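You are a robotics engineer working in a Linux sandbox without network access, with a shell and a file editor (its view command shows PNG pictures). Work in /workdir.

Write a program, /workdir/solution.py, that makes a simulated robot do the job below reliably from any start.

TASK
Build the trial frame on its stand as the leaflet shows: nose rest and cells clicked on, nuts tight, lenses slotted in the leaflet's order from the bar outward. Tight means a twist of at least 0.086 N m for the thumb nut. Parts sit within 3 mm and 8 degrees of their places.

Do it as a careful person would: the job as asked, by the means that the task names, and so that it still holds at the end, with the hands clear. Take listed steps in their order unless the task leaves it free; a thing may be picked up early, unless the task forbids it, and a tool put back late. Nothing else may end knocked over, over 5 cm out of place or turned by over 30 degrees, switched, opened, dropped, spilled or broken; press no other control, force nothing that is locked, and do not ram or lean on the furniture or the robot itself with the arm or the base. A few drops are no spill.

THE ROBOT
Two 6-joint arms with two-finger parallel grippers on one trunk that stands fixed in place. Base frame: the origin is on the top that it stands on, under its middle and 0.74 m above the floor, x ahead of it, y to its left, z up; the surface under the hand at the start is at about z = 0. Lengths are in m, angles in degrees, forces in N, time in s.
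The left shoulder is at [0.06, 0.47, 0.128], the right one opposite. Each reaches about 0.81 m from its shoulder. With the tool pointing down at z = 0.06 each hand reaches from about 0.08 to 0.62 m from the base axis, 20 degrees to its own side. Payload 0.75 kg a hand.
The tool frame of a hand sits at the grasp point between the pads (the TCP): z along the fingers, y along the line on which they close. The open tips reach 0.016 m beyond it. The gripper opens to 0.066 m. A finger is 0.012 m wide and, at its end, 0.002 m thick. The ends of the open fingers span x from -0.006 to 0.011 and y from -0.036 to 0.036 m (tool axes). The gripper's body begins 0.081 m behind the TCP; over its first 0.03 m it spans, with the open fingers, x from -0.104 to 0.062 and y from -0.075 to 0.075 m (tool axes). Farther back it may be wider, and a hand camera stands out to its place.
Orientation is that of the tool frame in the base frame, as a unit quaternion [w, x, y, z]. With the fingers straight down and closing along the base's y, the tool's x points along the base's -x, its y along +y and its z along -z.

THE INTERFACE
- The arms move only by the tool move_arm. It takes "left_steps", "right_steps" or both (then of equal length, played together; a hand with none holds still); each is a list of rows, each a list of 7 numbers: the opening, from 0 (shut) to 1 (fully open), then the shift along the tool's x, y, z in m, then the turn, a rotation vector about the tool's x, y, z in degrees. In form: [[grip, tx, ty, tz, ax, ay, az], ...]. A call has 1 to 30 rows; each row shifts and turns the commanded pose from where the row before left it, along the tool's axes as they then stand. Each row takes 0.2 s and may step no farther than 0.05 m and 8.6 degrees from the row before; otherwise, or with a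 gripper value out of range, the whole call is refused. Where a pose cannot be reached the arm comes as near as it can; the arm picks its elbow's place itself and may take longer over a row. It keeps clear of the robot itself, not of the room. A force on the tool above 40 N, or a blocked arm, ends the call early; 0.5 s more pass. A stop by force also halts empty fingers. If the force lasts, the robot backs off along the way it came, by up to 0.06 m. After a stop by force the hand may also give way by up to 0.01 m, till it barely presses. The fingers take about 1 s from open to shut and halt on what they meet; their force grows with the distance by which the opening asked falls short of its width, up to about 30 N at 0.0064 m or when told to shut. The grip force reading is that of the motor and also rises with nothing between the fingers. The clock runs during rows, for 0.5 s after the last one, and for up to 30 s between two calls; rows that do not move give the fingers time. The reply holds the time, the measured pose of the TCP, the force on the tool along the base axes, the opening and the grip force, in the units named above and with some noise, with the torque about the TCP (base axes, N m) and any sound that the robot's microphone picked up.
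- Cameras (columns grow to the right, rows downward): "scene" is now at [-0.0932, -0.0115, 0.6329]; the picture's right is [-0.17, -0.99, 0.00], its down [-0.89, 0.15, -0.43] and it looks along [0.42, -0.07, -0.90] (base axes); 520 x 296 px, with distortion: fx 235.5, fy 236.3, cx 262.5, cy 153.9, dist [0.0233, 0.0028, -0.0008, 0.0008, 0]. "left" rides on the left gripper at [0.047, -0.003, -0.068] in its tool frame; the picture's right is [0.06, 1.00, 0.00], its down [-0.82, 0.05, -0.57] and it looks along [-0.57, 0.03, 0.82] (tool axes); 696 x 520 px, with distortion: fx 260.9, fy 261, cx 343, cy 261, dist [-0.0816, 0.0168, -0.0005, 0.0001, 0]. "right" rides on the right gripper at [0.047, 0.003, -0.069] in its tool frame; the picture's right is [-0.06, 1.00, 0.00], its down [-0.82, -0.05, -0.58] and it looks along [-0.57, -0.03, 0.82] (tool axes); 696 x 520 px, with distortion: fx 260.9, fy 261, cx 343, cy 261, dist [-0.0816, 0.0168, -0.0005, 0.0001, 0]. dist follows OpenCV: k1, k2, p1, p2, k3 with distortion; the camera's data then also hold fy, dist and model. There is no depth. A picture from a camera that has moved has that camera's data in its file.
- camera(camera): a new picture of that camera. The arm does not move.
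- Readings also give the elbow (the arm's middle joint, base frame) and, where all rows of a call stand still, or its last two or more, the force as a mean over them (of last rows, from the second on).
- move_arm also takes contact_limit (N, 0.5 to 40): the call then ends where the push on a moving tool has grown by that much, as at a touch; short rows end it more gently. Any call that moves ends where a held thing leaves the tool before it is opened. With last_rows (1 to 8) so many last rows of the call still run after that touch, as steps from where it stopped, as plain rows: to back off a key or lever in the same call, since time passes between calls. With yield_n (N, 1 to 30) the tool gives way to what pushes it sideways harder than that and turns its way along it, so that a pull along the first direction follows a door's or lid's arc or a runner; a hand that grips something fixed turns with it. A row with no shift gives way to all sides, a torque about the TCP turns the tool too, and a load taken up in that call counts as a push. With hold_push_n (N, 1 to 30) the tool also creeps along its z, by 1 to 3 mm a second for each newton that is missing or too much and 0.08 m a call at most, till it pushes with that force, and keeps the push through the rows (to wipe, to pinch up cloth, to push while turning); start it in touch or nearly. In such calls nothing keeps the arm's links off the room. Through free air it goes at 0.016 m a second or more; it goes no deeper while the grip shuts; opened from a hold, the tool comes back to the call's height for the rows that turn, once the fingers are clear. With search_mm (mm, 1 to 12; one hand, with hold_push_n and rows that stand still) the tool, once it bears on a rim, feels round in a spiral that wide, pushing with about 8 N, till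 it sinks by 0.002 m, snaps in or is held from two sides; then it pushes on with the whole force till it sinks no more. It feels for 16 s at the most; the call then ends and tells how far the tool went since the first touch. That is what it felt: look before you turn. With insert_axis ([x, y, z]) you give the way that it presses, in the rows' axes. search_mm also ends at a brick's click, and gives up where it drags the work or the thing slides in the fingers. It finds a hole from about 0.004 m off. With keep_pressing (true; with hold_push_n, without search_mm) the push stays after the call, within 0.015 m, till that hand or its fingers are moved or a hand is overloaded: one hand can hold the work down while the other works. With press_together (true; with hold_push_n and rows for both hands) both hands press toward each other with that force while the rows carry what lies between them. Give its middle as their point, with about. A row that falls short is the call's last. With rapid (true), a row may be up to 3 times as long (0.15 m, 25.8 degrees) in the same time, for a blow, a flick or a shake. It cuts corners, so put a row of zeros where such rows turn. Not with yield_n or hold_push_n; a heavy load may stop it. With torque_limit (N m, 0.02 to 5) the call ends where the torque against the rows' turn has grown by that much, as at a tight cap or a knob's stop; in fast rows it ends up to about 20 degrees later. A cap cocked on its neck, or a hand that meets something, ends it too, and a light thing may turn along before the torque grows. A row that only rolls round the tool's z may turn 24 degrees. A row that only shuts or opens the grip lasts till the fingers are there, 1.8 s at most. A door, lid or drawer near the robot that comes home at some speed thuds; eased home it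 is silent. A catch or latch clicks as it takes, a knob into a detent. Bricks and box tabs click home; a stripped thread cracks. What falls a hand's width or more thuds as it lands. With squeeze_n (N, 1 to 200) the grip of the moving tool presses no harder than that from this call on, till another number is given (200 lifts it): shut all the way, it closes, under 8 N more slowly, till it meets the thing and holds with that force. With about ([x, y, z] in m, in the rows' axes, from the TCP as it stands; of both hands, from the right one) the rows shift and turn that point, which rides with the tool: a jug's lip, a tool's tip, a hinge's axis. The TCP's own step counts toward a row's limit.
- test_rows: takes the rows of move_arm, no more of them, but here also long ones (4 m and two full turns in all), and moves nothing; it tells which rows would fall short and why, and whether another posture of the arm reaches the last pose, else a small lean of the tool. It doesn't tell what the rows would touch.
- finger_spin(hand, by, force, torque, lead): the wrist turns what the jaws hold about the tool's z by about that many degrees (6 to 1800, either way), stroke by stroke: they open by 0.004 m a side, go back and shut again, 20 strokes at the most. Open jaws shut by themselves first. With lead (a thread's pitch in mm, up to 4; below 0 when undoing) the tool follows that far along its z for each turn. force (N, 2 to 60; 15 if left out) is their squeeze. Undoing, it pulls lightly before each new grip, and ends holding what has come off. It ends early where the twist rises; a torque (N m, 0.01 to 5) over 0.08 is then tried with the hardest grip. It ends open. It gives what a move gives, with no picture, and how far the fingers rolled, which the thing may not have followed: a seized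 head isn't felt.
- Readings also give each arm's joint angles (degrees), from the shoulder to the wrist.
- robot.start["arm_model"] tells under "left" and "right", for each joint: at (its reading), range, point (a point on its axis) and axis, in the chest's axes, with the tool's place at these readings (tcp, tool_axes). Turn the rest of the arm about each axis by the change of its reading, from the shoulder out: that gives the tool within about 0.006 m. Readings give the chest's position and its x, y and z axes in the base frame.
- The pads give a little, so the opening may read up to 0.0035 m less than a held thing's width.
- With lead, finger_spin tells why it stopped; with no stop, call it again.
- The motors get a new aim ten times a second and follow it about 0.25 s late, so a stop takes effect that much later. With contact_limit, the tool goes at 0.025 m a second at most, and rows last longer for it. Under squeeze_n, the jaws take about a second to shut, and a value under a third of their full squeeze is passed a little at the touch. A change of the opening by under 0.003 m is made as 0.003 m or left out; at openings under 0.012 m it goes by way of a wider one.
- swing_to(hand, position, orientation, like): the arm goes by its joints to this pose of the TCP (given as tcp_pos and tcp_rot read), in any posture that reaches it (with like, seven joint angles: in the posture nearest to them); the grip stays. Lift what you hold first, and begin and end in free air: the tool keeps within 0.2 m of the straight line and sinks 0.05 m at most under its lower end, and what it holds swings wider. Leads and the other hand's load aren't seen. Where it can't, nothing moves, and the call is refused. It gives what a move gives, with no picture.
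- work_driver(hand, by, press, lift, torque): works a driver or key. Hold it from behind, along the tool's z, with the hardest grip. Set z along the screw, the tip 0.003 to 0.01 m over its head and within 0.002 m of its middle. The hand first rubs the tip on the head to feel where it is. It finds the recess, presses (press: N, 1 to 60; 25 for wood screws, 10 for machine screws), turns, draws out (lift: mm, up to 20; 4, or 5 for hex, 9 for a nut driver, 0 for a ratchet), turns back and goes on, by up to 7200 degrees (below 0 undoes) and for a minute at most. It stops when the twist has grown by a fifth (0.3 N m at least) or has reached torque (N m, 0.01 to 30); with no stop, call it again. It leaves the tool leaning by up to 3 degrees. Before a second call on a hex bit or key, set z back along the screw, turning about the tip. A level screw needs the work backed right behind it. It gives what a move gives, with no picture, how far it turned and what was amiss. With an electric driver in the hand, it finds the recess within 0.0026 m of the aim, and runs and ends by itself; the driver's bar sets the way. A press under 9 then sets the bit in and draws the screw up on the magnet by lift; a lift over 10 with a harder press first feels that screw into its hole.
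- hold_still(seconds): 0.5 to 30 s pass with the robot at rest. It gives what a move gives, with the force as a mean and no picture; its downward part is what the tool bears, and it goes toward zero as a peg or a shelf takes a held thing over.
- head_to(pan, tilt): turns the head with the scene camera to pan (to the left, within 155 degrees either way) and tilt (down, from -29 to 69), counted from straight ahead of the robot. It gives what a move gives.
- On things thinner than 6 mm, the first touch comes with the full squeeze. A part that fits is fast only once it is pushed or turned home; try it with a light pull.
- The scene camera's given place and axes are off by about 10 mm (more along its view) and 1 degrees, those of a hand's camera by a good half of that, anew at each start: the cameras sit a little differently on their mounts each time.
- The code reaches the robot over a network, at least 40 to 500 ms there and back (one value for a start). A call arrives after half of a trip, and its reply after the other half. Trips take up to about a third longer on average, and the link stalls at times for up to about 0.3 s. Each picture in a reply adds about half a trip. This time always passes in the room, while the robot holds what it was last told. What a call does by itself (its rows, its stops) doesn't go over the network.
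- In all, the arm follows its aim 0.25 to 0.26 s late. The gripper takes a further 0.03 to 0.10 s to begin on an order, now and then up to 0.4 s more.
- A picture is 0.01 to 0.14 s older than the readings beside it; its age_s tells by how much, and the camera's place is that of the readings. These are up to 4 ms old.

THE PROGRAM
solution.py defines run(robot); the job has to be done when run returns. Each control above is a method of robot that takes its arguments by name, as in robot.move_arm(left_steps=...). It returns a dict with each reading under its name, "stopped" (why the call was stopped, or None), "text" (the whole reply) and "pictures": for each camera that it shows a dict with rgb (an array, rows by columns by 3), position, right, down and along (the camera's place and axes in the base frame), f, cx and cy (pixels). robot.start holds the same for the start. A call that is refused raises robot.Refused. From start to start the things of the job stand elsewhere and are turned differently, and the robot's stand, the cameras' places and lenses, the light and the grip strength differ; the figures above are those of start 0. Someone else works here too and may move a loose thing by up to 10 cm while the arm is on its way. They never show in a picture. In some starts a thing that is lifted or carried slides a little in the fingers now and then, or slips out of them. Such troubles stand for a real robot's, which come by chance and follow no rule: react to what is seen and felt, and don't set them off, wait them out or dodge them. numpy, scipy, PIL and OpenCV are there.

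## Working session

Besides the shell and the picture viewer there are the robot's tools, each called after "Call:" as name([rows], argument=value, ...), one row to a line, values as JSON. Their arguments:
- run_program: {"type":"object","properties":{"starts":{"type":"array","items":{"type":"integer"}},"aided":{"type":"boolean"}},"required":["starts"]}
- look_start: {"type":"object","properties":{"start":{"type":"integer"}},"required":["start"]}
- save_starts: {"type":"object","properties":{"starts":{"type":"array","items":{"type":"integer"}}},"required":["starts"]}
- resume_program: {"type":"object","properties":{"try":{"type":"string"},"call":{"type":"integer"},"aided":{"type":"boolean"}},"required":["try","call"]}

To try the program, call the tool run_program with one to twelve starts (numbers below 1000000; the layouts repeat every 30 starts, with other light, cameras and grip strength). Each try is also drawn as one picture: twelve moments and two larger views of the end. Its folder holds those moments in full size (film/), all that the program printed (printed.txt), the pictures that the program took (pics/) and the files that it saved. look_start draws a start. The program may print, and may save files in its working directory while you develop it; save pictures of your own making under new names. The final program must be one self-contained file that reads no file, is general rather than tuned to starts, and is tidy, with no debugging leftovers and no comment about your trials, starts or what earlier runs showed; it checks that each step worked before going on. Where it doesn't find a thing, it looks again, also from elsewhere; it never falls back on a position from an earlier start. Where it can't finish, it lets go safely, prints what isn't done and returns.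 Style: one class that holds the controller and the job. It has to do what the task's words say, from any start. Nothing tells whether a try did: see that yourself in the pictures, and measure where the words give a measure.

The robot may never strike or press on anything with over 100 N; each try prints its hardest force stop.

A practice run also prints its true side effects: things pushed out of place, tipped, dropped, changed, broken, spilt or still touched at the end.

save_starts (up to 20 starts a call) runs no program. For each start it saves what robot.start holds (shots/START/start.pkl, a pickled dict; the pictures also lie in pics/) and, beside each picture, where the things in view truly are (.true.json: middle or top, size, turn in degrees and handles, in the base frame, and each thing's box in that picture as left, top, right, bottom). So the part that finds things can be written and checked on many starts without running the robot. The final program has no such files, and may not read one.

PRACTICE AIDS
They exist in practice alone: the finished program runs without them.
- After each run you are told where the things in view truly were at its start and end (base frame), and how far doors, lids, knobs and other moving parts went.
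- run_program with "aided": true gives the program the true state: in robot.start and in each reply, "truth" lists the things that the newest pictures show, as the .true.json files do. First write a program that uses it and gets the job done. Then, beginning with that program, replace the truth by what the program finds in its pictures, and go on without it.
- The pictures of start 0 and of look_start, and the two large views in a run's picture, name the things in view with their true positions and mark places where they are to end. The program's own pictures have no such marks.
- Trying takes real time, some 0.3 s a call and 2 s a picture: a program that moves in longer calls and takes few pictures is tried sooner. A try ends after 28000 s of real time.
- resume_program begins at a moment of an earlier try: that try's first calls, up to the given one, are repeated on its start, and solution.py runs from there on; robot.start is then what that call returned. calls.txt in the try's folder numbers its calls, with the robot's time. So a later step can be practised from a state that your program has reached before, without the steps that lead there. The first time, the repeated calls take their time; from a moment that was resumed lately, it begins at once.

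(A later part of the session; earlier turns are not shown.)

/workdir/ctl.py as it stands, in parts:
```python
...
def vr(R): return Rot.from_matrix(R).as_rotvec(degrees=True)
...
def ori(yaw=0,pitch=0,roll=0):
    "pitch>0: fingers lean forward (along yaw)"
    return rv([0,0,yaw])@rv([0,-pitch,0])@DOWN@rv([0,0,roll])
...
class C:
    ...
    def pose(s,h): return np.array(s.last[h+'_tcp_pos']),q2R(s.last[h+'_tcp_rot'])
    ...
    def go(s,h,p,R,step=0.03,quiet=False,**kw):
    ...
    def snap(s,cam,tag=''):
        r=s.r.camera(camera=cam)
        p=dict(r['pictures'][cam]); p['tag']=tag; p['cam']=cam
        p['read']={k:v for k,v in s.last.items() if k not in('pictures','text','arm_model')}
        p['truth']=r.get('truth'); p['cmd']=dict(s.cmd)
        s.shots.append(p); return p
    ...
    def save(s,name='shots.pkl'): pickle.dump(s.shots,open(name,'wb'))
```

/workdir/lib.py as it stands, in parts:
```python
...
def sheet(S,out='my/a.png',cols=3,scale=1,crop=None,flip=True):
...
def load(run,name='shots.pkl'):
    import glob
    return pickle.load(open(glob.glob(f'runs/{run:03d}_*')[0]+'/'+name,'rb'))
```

View /workdir/my/a.png

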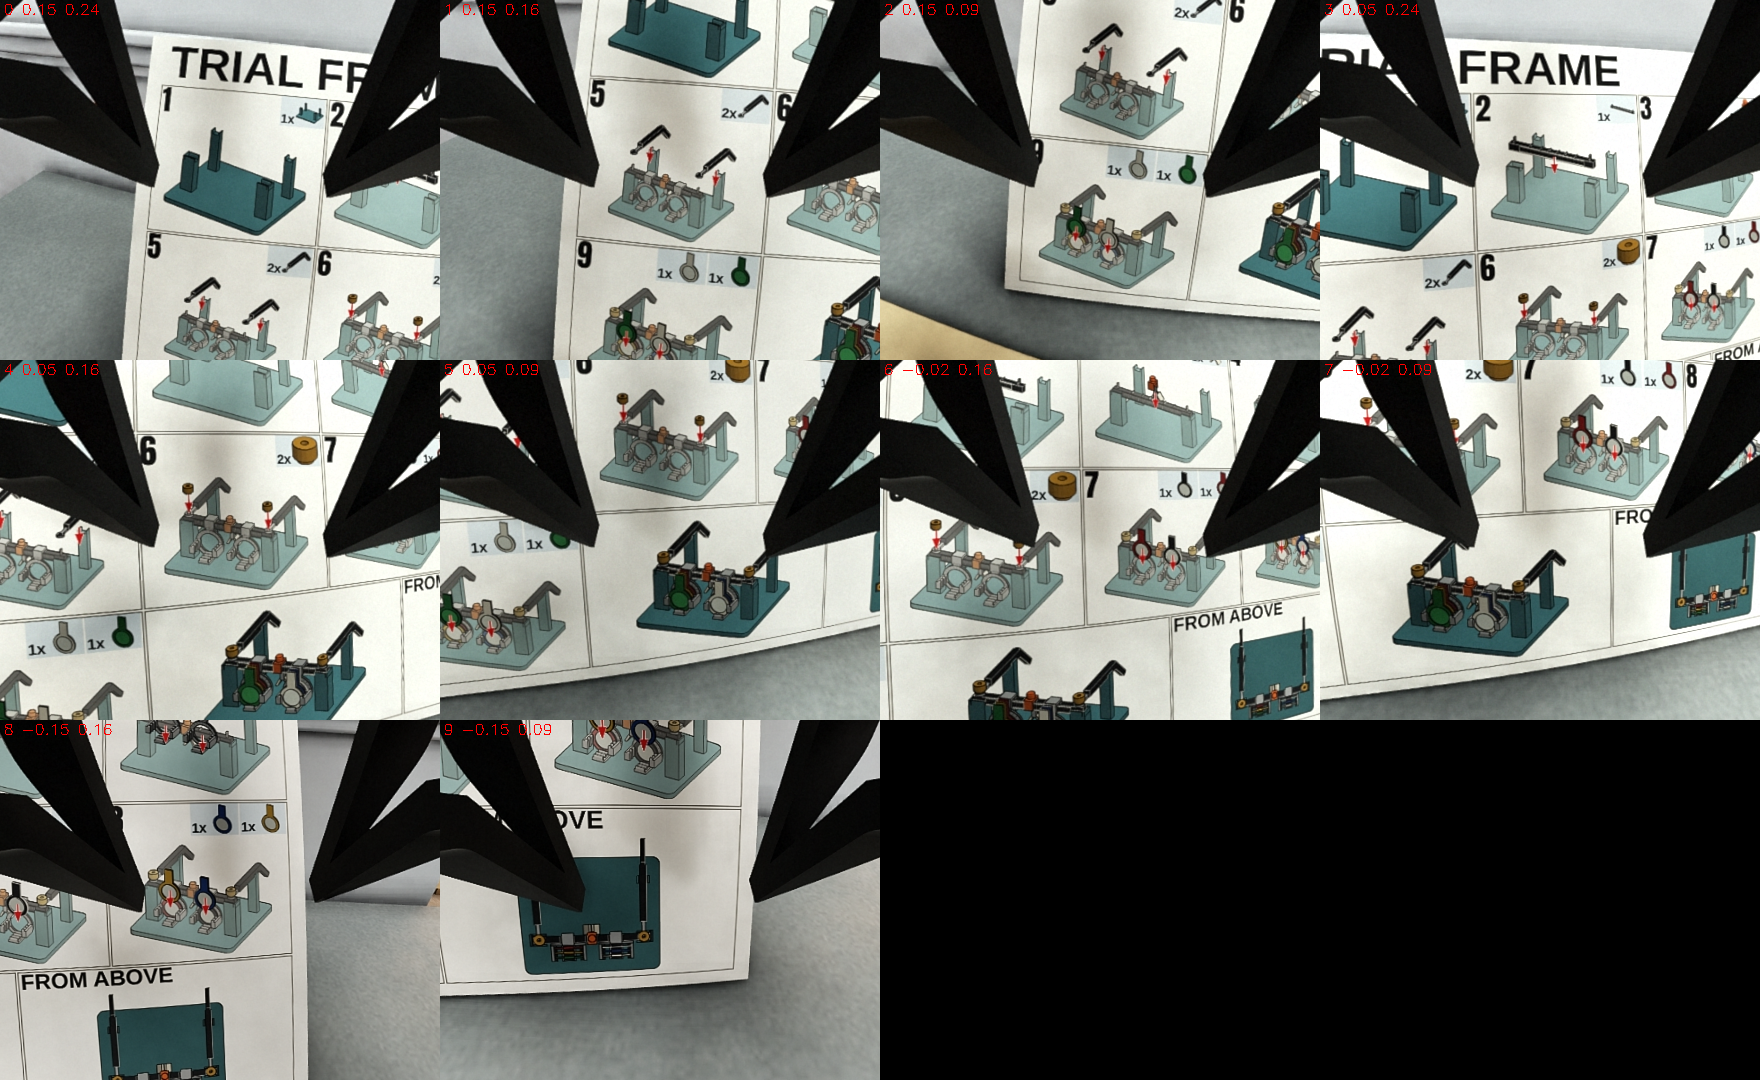

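```bash
cd /workdir; python3 -c "
from lib import *
S=load(5)
def cr(i,x,y,w=170,h=150):
    im=S[i]['rgb'][40:400,130:570,::-1][::-1,::-1]
    im=im[max(0,y-h//2):max(0,y-h//2)+h,x-w//2:x-w//2+w]
    im=cv2.copyMakeBorder(im,0,h-im.shape[0],0,w-im.shape[1],0)
    return (255*(im/255.)**0.7).astype(np.uint8)
sheet([cr(3,235,175),cr(6,280,60),cr(2,250,80),cr(9,155,190),cr(7,160,220,),cr(8,205,180)],scale=3.5,flip=False)
ims=[]
for s in range(30):
    d=pickle.load(open(f'shots/{s}/start.pkl','rb'))
    ims.append(d['pictures']['left']['rgb'][250:,200:560,::-1])
sheet(ims,'my/b.png',cols=6,scale=0.9)
"
```

```text
(no output)
```

View /workdir/my/a.png

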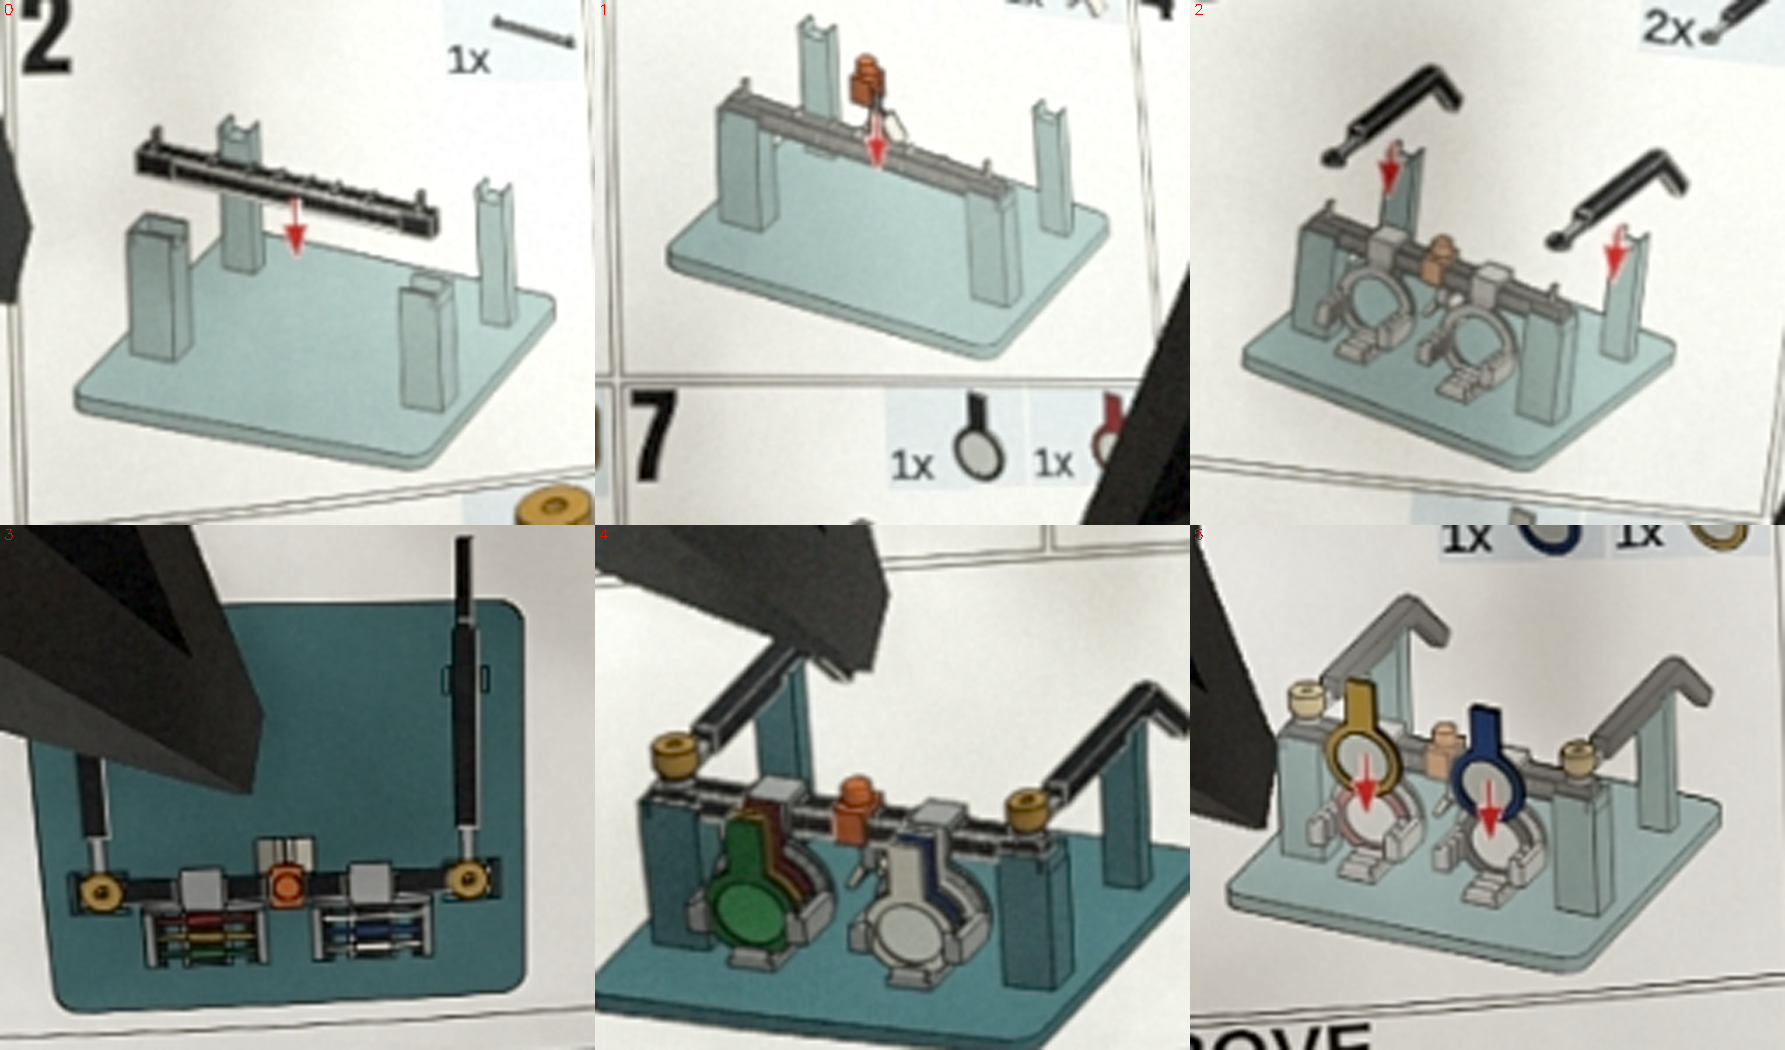

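View /workdir/my/b.png

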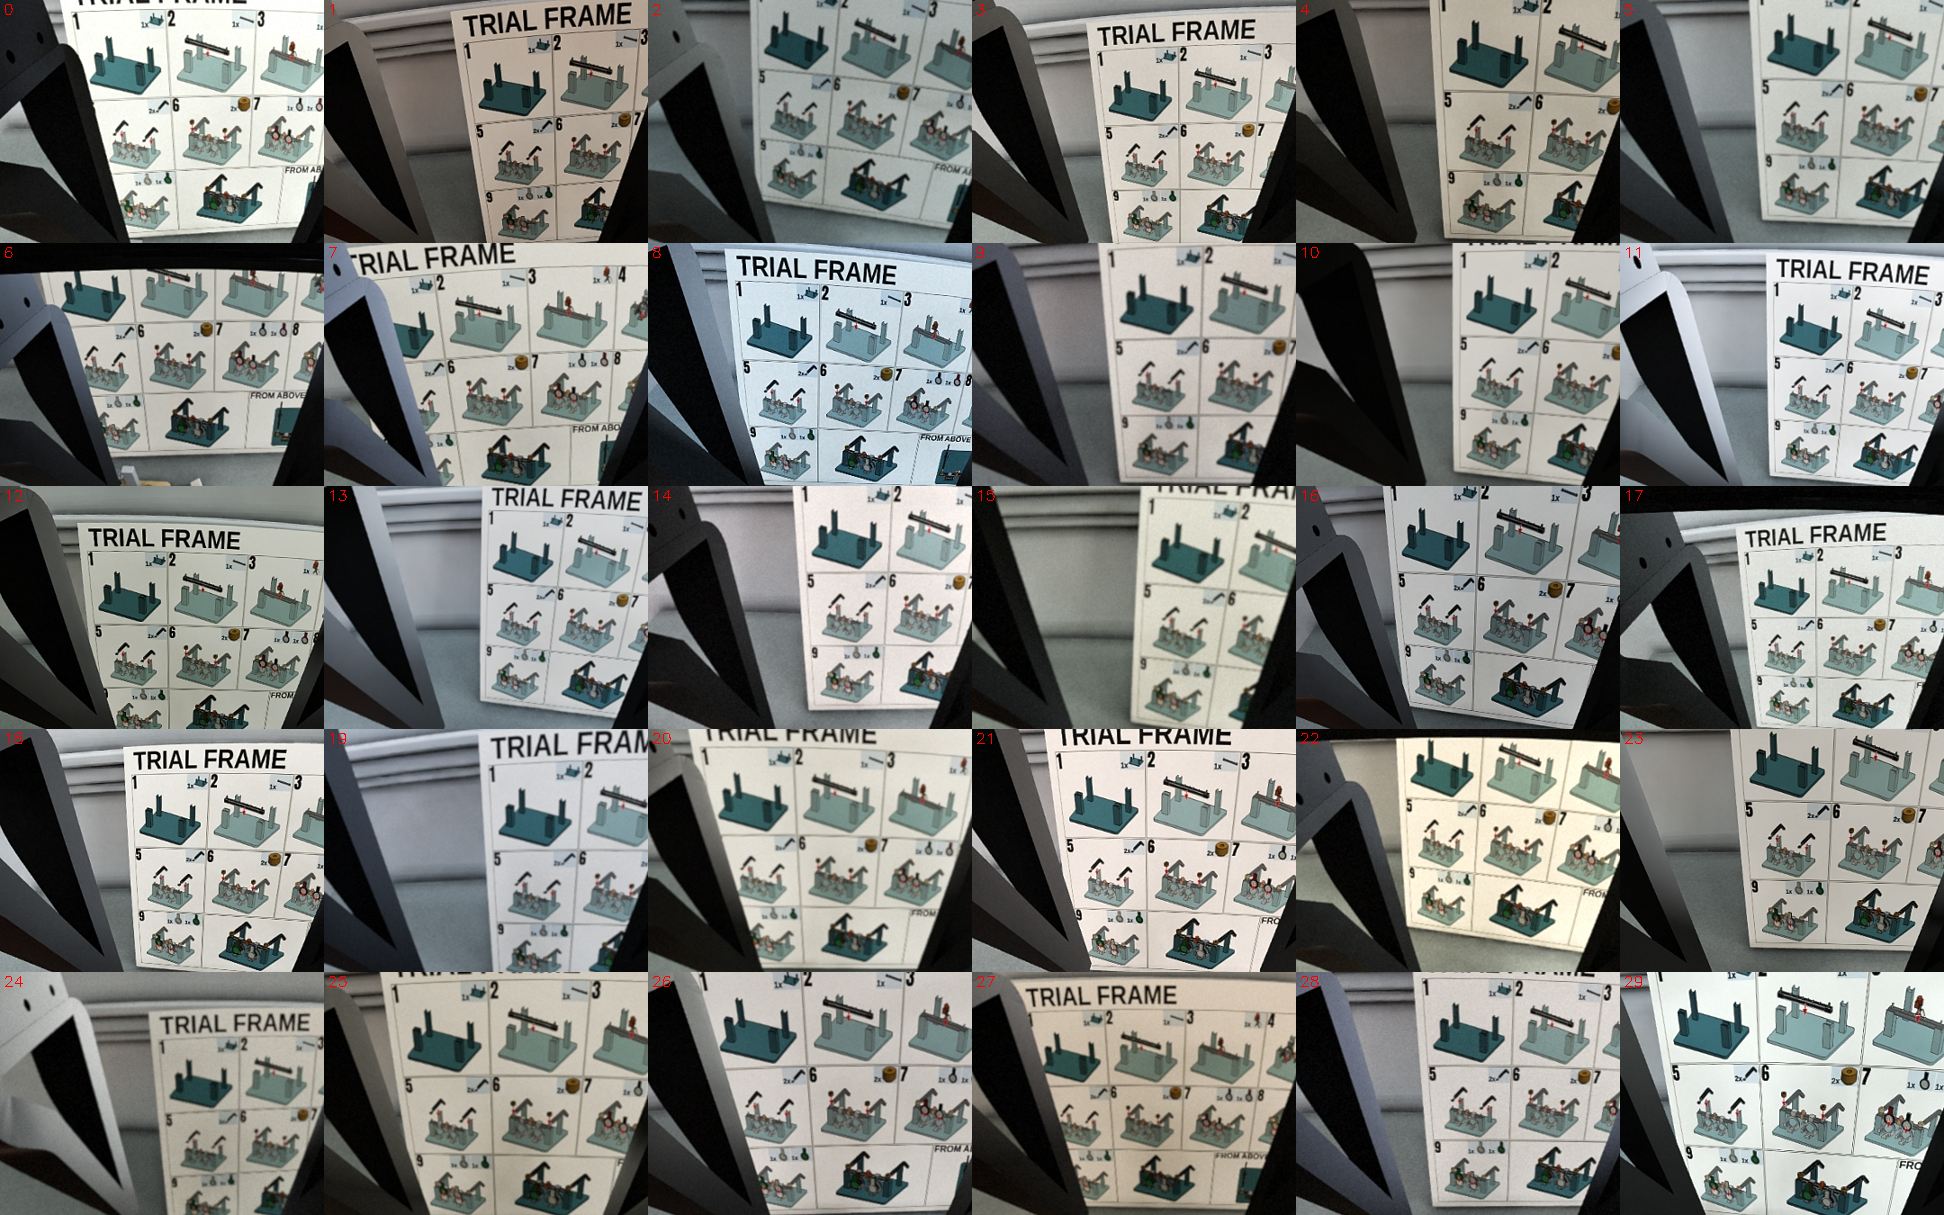

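Call:
save_starts(starts=[46,76,106,136,166,196,226,256])

```text
shots/46: start.pkl, pics/000_scene.true.json, pics/000_right.true.json, pics/000_left.true.json
shots/76: start.pkl, pics/000_scene.true.json, pics/000_right.true.json, pics/000_left.true.json
shots/106: start.pkl, pics/000_scene.true.json, pics/000_right.true.json, pics/000_left.true.json
shots/136: start.pkl, pics/000_scene.true.json, pics/000_right.true.json, pics/000_left.true.json
shots/166: start.pkl, pics/000_scene.true.json, pics/000_right.true.json, pics/000_left.true.json
shots/196: start.pkl, pics/000_scene.true.json, pics/000_right.true.json, pics/000_left.true.json
shots/226: start.pkl, pics/000_scene.true.json, pics/000_right.true.json, pics/000_left.true.json
shots/256: start.pkl, pics/000_scene.true.json, pics/000_right.true.json, pics/000_left.true.json
```

```bash
cd /workdir
python3 -c "
from lib import *
for s in [16,46, 76, 106, 136, 166, 196, 226, 256,0,2,5,15,24]:
    d=pickle.load(open(f'shots/{s}/start.pkl','rb'))
    o=[]
    for c in('left','right'):
        g=cv2.cvtColor(d['pictures'][c]['rgb'],cv2.COLOR_RGB2GRAY).astype(np.float32)
        gm=lambda a:np.hypot(cv2.Sobel(a,-1,1,0),cv2.Sobel(a,-1,0,1))
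        a=gm(g);b=gm(cv2.GaussianBlur(g,(0,0),1.5));m=b>np.percentile(b,99)
        n=np.median(np.abs(g-cv2.GaussianBlur(g,(0,0),1)))
        o.append((round(float(np.percentile(a,99.7)/np.percentile(b,99.7)),2),round(float(np.percentile(g,90))),round(float(n),2)))
    print(s,o)
"
```

```text
16 [(2.18, 175, 0.87), (1.87, 157, 1.4)]
46 [(1.99, 196, 1.2), (1.93, 184, 0.91)]
76 [(2.21, 241, 1.23), (1.68, 199, 0.66)]
106 [(2.05, 214, 0.99), (1.76, 192, 0.82)]
136 [(1.61, 214, 0.96), (1.78, 209, 0.89)]
166 [(1.57, 181, 1.36), (2.23, 192, 1.12)]
196 [(2.25, 156, 1.24), (1.95, 191, 1.32)]
226 [(1.92, 178, 0.7), (1.83, 182, 1.34)]
256 [(2.01, 202, 0.84), (1.78, 197, 0.82)]
0 [(1.97, 242, 1.16), (2.05, 195, 0.82)]
2 [(1.58, 175, 1.21), (2.05, 202, 1.44)]
5 [(1.68, 195, 1.14), (1.83, 228, 0.8)]
15 [(1.51, 202, 1.32), (1.79, 182, 1.05)]
24 [(1.6, 169, 1.33), (1.88, 196, 1.06)]
```

```bash
cd /workdir; cat >> ctl.py <<'E'
    def orbit(s,h,target,dist,elev,rels,tag,zmin=0.095):
        sg=1 if h=='left' else -1
        hd=np.degrees(np.arctan2(target[1]-0.47*sg,target[0]-0.06))
        for rel in rels:
            R=ori(hd+rel,90-elev-34.8); along=R@np.array([-0.57,0,0.82])
            p=np.array(target)-dist*along-R@np.array([0.047,0,-0.068])
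            p[2]=max(p[2],zmin)
            if s.go(h,p,R,quiet=True): s.snap(h,f'{tag} {hd+rel:.0f} {elev}')
E
cat > exp1.py <<'E'
def run(robot):
    c=C(robot)
    c.go('right',[0.25,-0.35,0.25],ori(0))
    h='left'
    up=[0,-50,-100,-150]; 
    c.go(h,[0.33,0.25,0.18],ori(-40)); c.snap(h,'over')
    c.orbit(h,[0.335,0.206,0.045],0.12,55,[0,-50,-100,-150],'cell')
    c.orbit(h,[0.267,0.197,0.045],0.12,55,[-150,-100,-50,0,50,100,150],'nose')
    c.orbit(h,[0.335,0.206,0.045],0.12,55,[150,100,50],'cell')
    c.orbit(h,[0.30,0.206,0.045],0.12,30,[50,0,-50],'cell')
    c.orbit(h,[0.30,0.206,0.045],0.12,85,[-50,0,40],'cell')
    c.orbit(h,[0.30,0.31,0.03],0.11,55,[40,-10,-60,-110],'arm',0.075)
    c.orbit(h,[0.37,0.31,0.03],0.11,55,[-110,-60,-10,40,90,140],'arm',0.075)
    c.go(h,[0.3,0.2,0.15],ori(0))
    c.orbit(h,[0.291,0.031,0.04],0.2,55,[90,45,0,-45,-90],'stand',0.11)
    c.orbit(h,[0.345,0.10,0.07],0.11,55,[-100,-50,0,50,100,150],'post',0.11)
    c.orbit(h,[0.26,0.10,0.07],0.11,55,[150,75,0,-75],'post',0.11)
    c.go(h,[0.3,0.3,0.2],ori(-40))
    h='right'
    c.go(h,[0.33,-0.2,0.18],ori(0)); c.snap(h,'over')
    c.orbit(h,[0.40,-0.195,0.035],0.11,55,[-40,-90,-130],'bar',0.09)
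    c.orbit(h,[0.395,-0.13,0.035],0.11,55,[-130,-80,-40,10,60],'bar',0.09)
    c.orbit(h,[0.30,-0.2,0.04],0.12,55,[100,50,0,-50,-100],'lens',0.09)
    c.orbit(h,[0.27,-0.2,0.04],0.12,30,[-50,0],'lens',0.09)
    c.save()
E
cat ctl.py exp1.py > solution.py
```

```text
(no output)
```

Call:
run_program(starts=[76], aided=true)

```text
start 76: the program ran to its end; ended at 192 s after 127 calls; force stops 0; side effects: none; picture: runs/007_start76/film.png
truly, at the start (base frame, m): trial frame stand middle [0.291, 0.031, 0.041], turned 91.0 degrees; bridge bar middle [0.401, -0.195, 0.032], turned -85.0 degrees; side arm middle [0.338, 0.341, 0.033], turned -92.0 degrees; side arm middle [0.337, 0.303, 0.033], turned -92.0 degrees; minus sphere lens middle [0.331, -0.199, 0.038], turned -85.0 degrees; plus sphere lens middle [0.266, -0.142, 0.038], turned -85.0 degrees; minus cylinder lens middle [0.276, -0.265, 0.038], turned -85.0 degrees; plus cylinder lens middle [0.325, -0.137, 0.038], turned -85.0 degrees; filter lens middle [0.271, -0.204, 0.038], turned -85.0 degrees; prism lens middle [0.336, -0.26, 0.038], turned -85.0 degrees; nose rest middle [0.267, 0.197, 0.04], turned -92.0 degrees; lens cell middle [0.401, 0.203, 0.042], turned -92.0 degrees; thumb nut middle [0.298, 0.27, 0.014], turned -52.0 degrees; lens cell middle [0.335, 0.206, 0.042], turned -92.0 degrees; thumb nut middle [0.37, 0.27, 0.014], turned 1.0 degrees; trial lens board middle [0.339, -0.2, 0.012], turned -85.0 degrees
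truly, at the end (base frame, m): trial frame stand middle [0.362, 0.04, 0.041], turned 92.0 degrees; bridge bar middle [0.373, -0.222, 0.032], turned -83.0 degrees; side arm middle [0.338, 0.341, 0.033], turned -92.0 degrees; side arm middle [0.337, 0.303, 0.033], turned -92.0 degrees; minus sphere lens middle [0.302, -0.236, 0.038], turned -82.0 degrees; plus sphere lens middle [0.235, -0.175, 0.038], turned -83.0 degrees; plus cylinder lens middle [0.295, -0.168, 0.038], turned -83.0 degrees; filter lens middle [0.243, -0.237, 0.038], turned -83.0 degrees; prism lens middle [0.31, -0.291, 0.038], turned -82.0 degrees; nose rest middle [0.267, 0.197, 0.04], turned -92.0 degrees; lens cell middle [0.401, 0.203, 0.042], turned -92.0 degrees; thumb nut middle [0.298, 0.27, 0.014], turned -52.0 degrees; lens cell middle [0.335, 0.206, 0.042], turned -92.0 degrees; thumb nut middle [0.37, 0.27, 0.014], turned 1.0 degrees; trial lens board middle [0.311, -0.23, 0.012], turned -83.0 degrees; frame parts board middle [0.336, 0.261, 0.035], turned -92.0 degrees
right go [ 0.25 -0.35  0.25] err [ 2.1  2.4 -0.9] [ 0.3  0.  -0.1] None t 2.5
left go [0.33 0.25 0.18] err [ 0.1 -1.5 -3.6] [0.3 0.6 0.1] None t 4.6
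left go [0.3  0.2  0.15] err [ 0.4  1.4 -9.1] [0.7 1.  0.3] None t 96.9
left go [0.3 0.3 0.2] err [ 2.5 -3.  -1.3] [-0.1  0.  -0.9] None t 145.9
right go [ 0.33 -0.2   0.18] err [-3.3 -4.4  3.3] [ 0.2  0.1 -0.2] None t 148.3
```

```bash
cd /workdir; python3 -c "
from lib import *
S=load(7)
last=None
for i,p in enumerate(S):
    T={t['name']:(t['centre'],t['yaw']) for t in p['truth']}
    cur=(T.get('trial frame stand'),T.get('bridge bar'))
    print(i,p['tag'],p['read'][p['cam']+'_tcp_pos'],cur if cur!=last else ''); last=cur
sheet(S[1:21],crop=(203,140,483,350),cols=5,scale=1.4)
"
```

```text
0 over [0.3301, 0.2485, 0.1764] (([0.291, 0.031, 0.041], 91.0), ([0.401, -0.195, 0.032], -85.0))
1 cell -44 55 [0.3212, 0.2201, 0.1013] 
2 cell -94 55 [0.3353, 0.2271, 0.0975] 
3 cell -144 55 [0.3516, 0.2183, 0.0977] 
4 cell -194 55 [0.3566, 0.2026, 0.0973] 
5 nose -203 55 [0.2896, 0.1887, 0.0905] 
6 nose -153 55 [0.2865, 0.2055, 0.0907] 
7 nose -103 55 [0.2747, 0.2161, 0.0912] 
8 nose -53 55 [0.2557, 0.2137, 0.0913] 
9 nose -3 55 [0.2458, 0.2003, 0.0961] 
10 nose 47 55 [0.2526, 0.1829, 0.0969] 
11 nose 97 55 [0.269, 0.1763, 0.0976] 
12 cell 106 55 [0.3385, 0.185, 0.0973] 
13 cell 56 55 [0.3247, 0.1871, 0.0892] 
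14 cell 6 55 [0.3134, 0.2013, 0.09] 
15 cell 2 30 [0.2697, 0.2037, 0.0918] 
16 cell -48 30 [0.2792, 0.2278, 0.0935] 
17 cell -98 30 [0.3023, 0.2372, 0.0963] 
18 cell -98 85 [0.2996, 0.2101, 0.0972] 
19 cell -48 85 [0.2973, 0.2081, 0.0968] 
20 cell -8 85 [0.297, 0.2043, 0.0892] 
21 arm 6 55 [0.2854, 0.3035, 0.0734] 
22 arm -44 55 [0.2886, 0.3182, 0.0733] 
23 arm -94 55 [0.299, 0.325, 0.0767] 
24 arm -144 55 [0.3117, 0.3186, 0.0765] 
25 arm -137 55 [0.3796, 0.3198, 0.0772] 
26 arm -87 55 [0.3704, 0.3237, 0.0706] 
27 arm -37 55 [0.3588, 0.3186, 0.0715] 
28 arm 13 55 [0.3533, 0.3075, 0.072] 
29 arm 63 55 [0.3616, 0.296, 0.0774] 
30 arm 113 55 [0.3742, 0.294, 0.0776] 
31 stand 28 55 [0.2325, 0.0015, 0.1378] 
32 stand -17 55 [0.2259, 0.0491, 0.126] 
33 stand -62 55 [0.2589, 0.0888, 0.1274] (([0.362, 0.04, 0.041], 92.0), ([0.401, -0.195, 0.032], -85.0))
34 stand -107 55 [0.3095, 0.0953, 0.1377] 
35 stand -152 55 [0.3492, 0.0616, 0.1381] 
36 post -152 55 [0.3587, 0.1042, 0.1] 
37 post -102 55 [0.3502, 0.1155, 0.1004] 
38 post -52 55 [0.3377, 0.1121, 0.1004] 
39 post -2 55 [0.3306, 0.1021, 0.1079] 
40 post 48 55 [0.3352, 0.0901, 0.1135] 
41 post 98 55 [0.3451, 0.0846, 0.1123] 
42 post 88 55 [0.2616, 0.0837, 0.1013] 
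43 post 13 55 [0.2466, 0.096, 0.1023] 
44 post -62 55 [0.2527, 0.1125, 0.1033] 
45 post -137 55 [0.2698, 0.1111, 0.1129] 
46 over [0.3267, -0.2044, 0.1833] 
47 bar -1 55 [0.3824, -0.1951, 0.0965] 
48 bar -51 55 [0.3897, -0.1843, 0.0943] 
49 bar -91 55 [0.3981, -0.1787, 0.0938] 
50 bar -85 55 [0.3935, -0.1166, 0.0941] 
51 bar -35 55 [0.3834, -0.1211, 0.0785] 
52 bar 5 55 [0.3793, -0.129, 0.0792] 
53 bar 55 55 [0.3842, -0.1421, 0.0797] 
54 bar 105 55 [0.3969, -0.145, 0.0887] 
55 lens 148 55 [0.3205, -0.2105, 0.0853] (([0.362, 0.04, 0.041], 92.0), ([0.373, -0.222, 0.032], -83.0))
56 lens 98 55 [0.3048, -0.2213, 0.0859] 
57 lens 48 55 [0.2875, -0.2161, 0.0854] 
58 lens -2 55 [0.2782, -0.2012, 0.0917] 
59 lens -52 55 [0.2857, -0.1848, 0.0936] 
60 lens 2 30 [0.2392, -0.2009, 0.0869] 
61 lens 52 30 [0.2498, -0.223, 0.089] 
```

View /workdir/my/a.png

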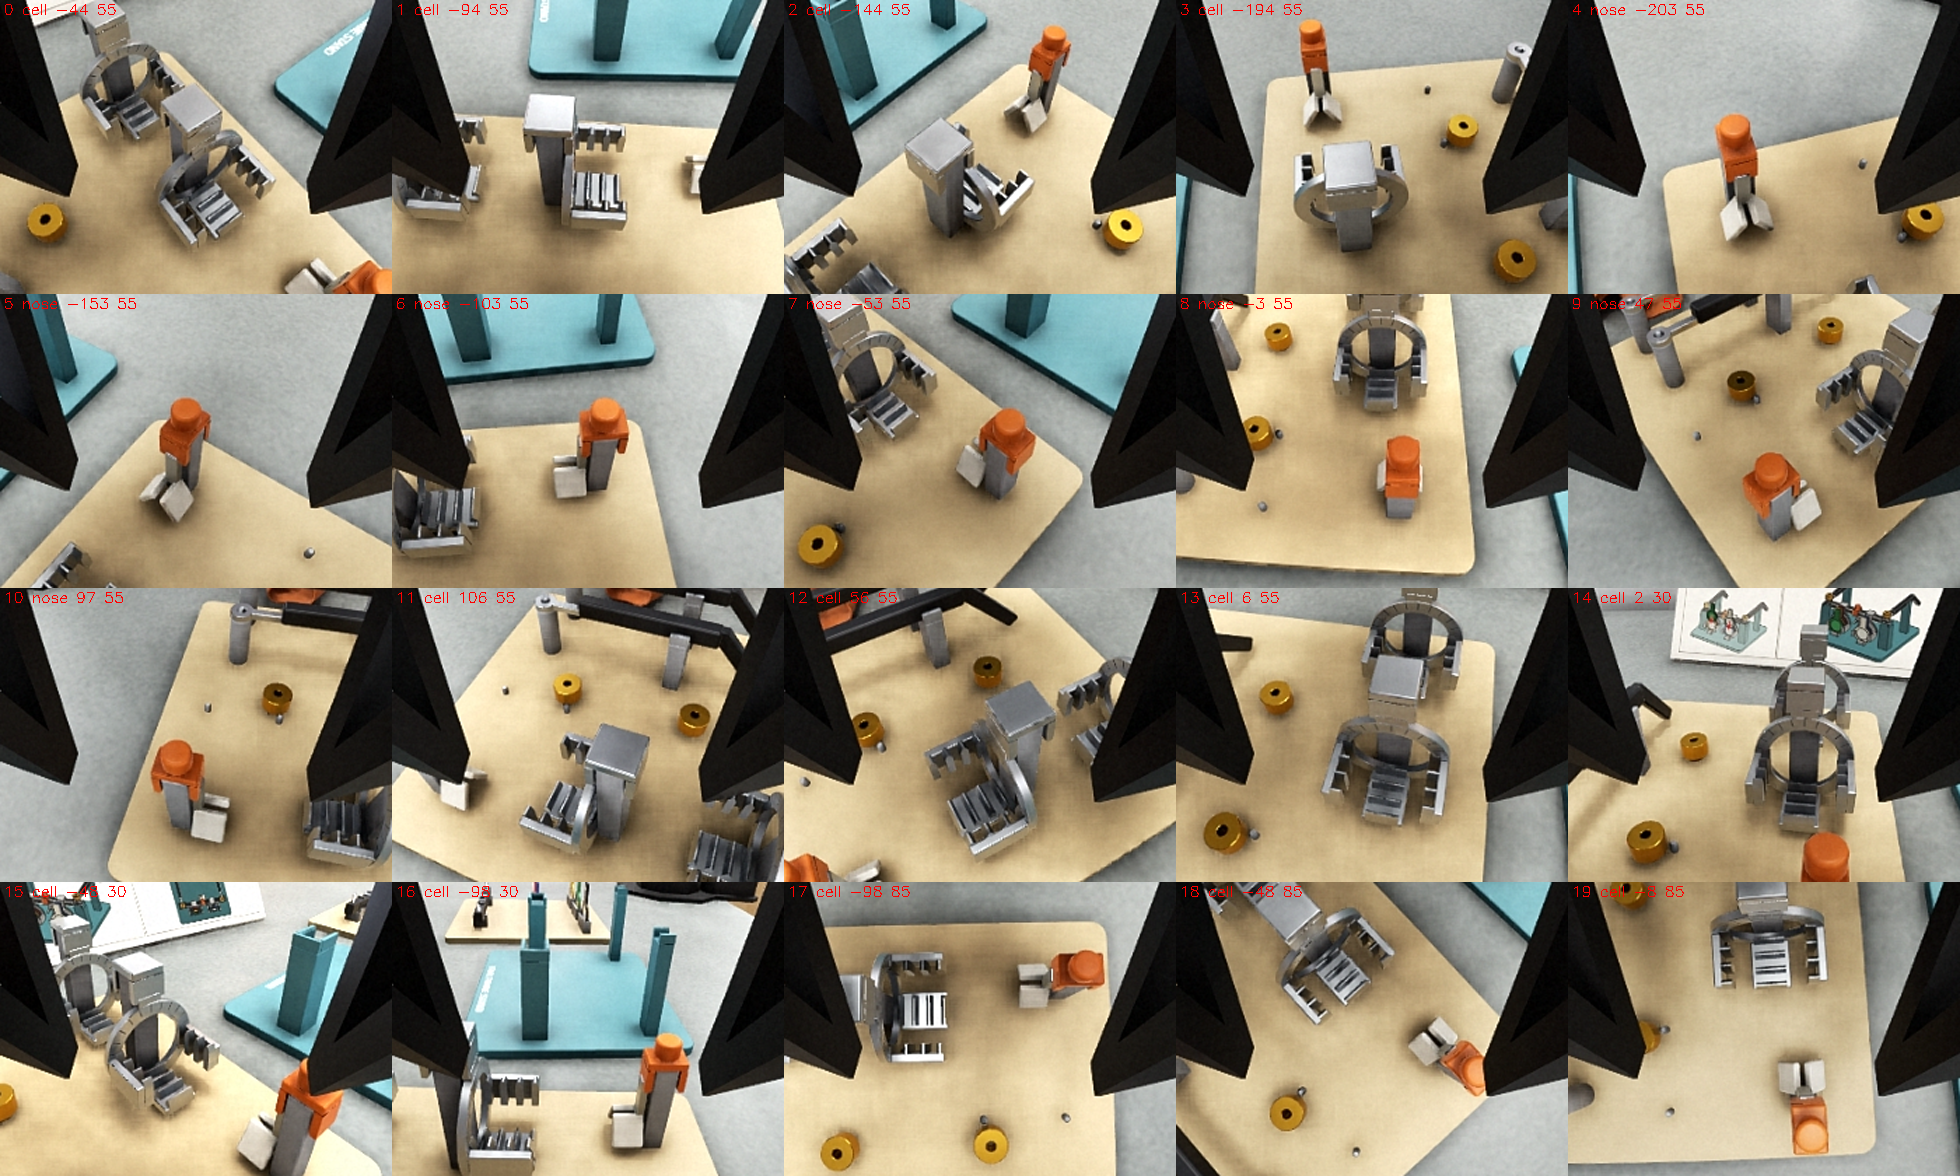

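```bash
cd /workdir; python3 -c "
from lib import *
S=load(7)
sheet([S[i] for i in [21,23,24,26,27,29,37,38,39,43,44,45,48,51,52,53,56,58,60,61]],crop=(203,140,483,350),cols=5,scale=1.4)
"
```

```text
(no output)
```

View /workdir/my/a.png

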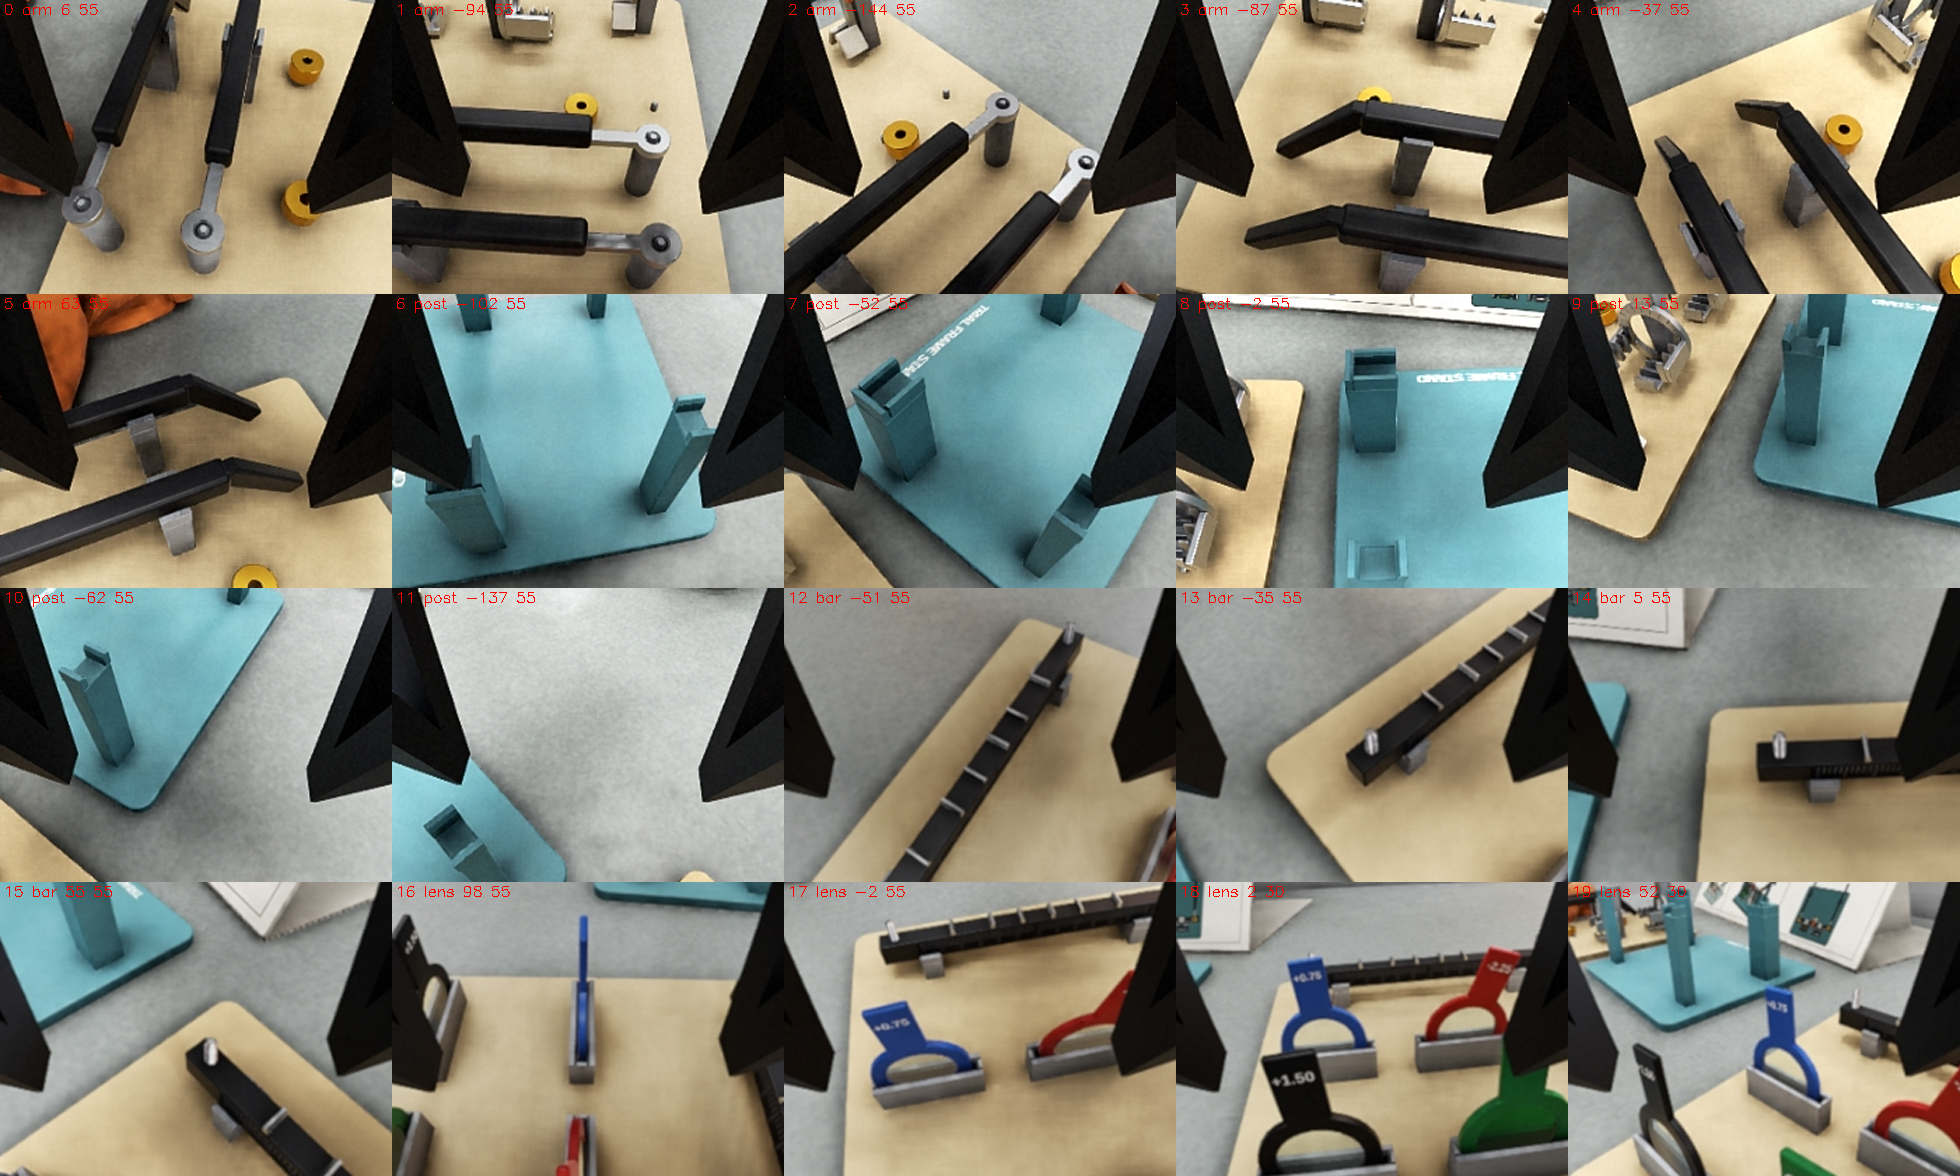

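```bash
cd /workdir
cat > exp1.py <<'E'
def run(robot):
    c=C(robot)
    c.go('right',[0.25,-0.35,0.25],ori(0))
    h='left'; R=ori(-50); p=np.array([0.30,0.05,0.14])
    c.go(h,p+[0,0.05,0.06],R); c.go(h,p,R)
    def show(t):
        q,Q=c.pose(h); print(t,'cmd',((c.cmd[h][0]-p)*1000).round(1),'at',((q-p)*1000).round(1),vr(Q@R.T).round(1),c.last[h+'_joint angles'],c.last[h+'_ft_force'],c.last['time'])
    for i in range(3):
        c.last=robot.hold_still(seconds=1); show('hold')
    for i in range(2):
        c.go(h,p,R,quiet=True); show('zero')
    for ax in range(3):
        d=np.zeros(3)
        for k in [1]*7+[-1]*14+[1]*7:
            d[ax]+=k*0.0015
            c.go(h,p+d,R,quiet=True); show('step')
        print()
E
cat ctl.py exp1.py > solution.py
```

```text
(no output)
```

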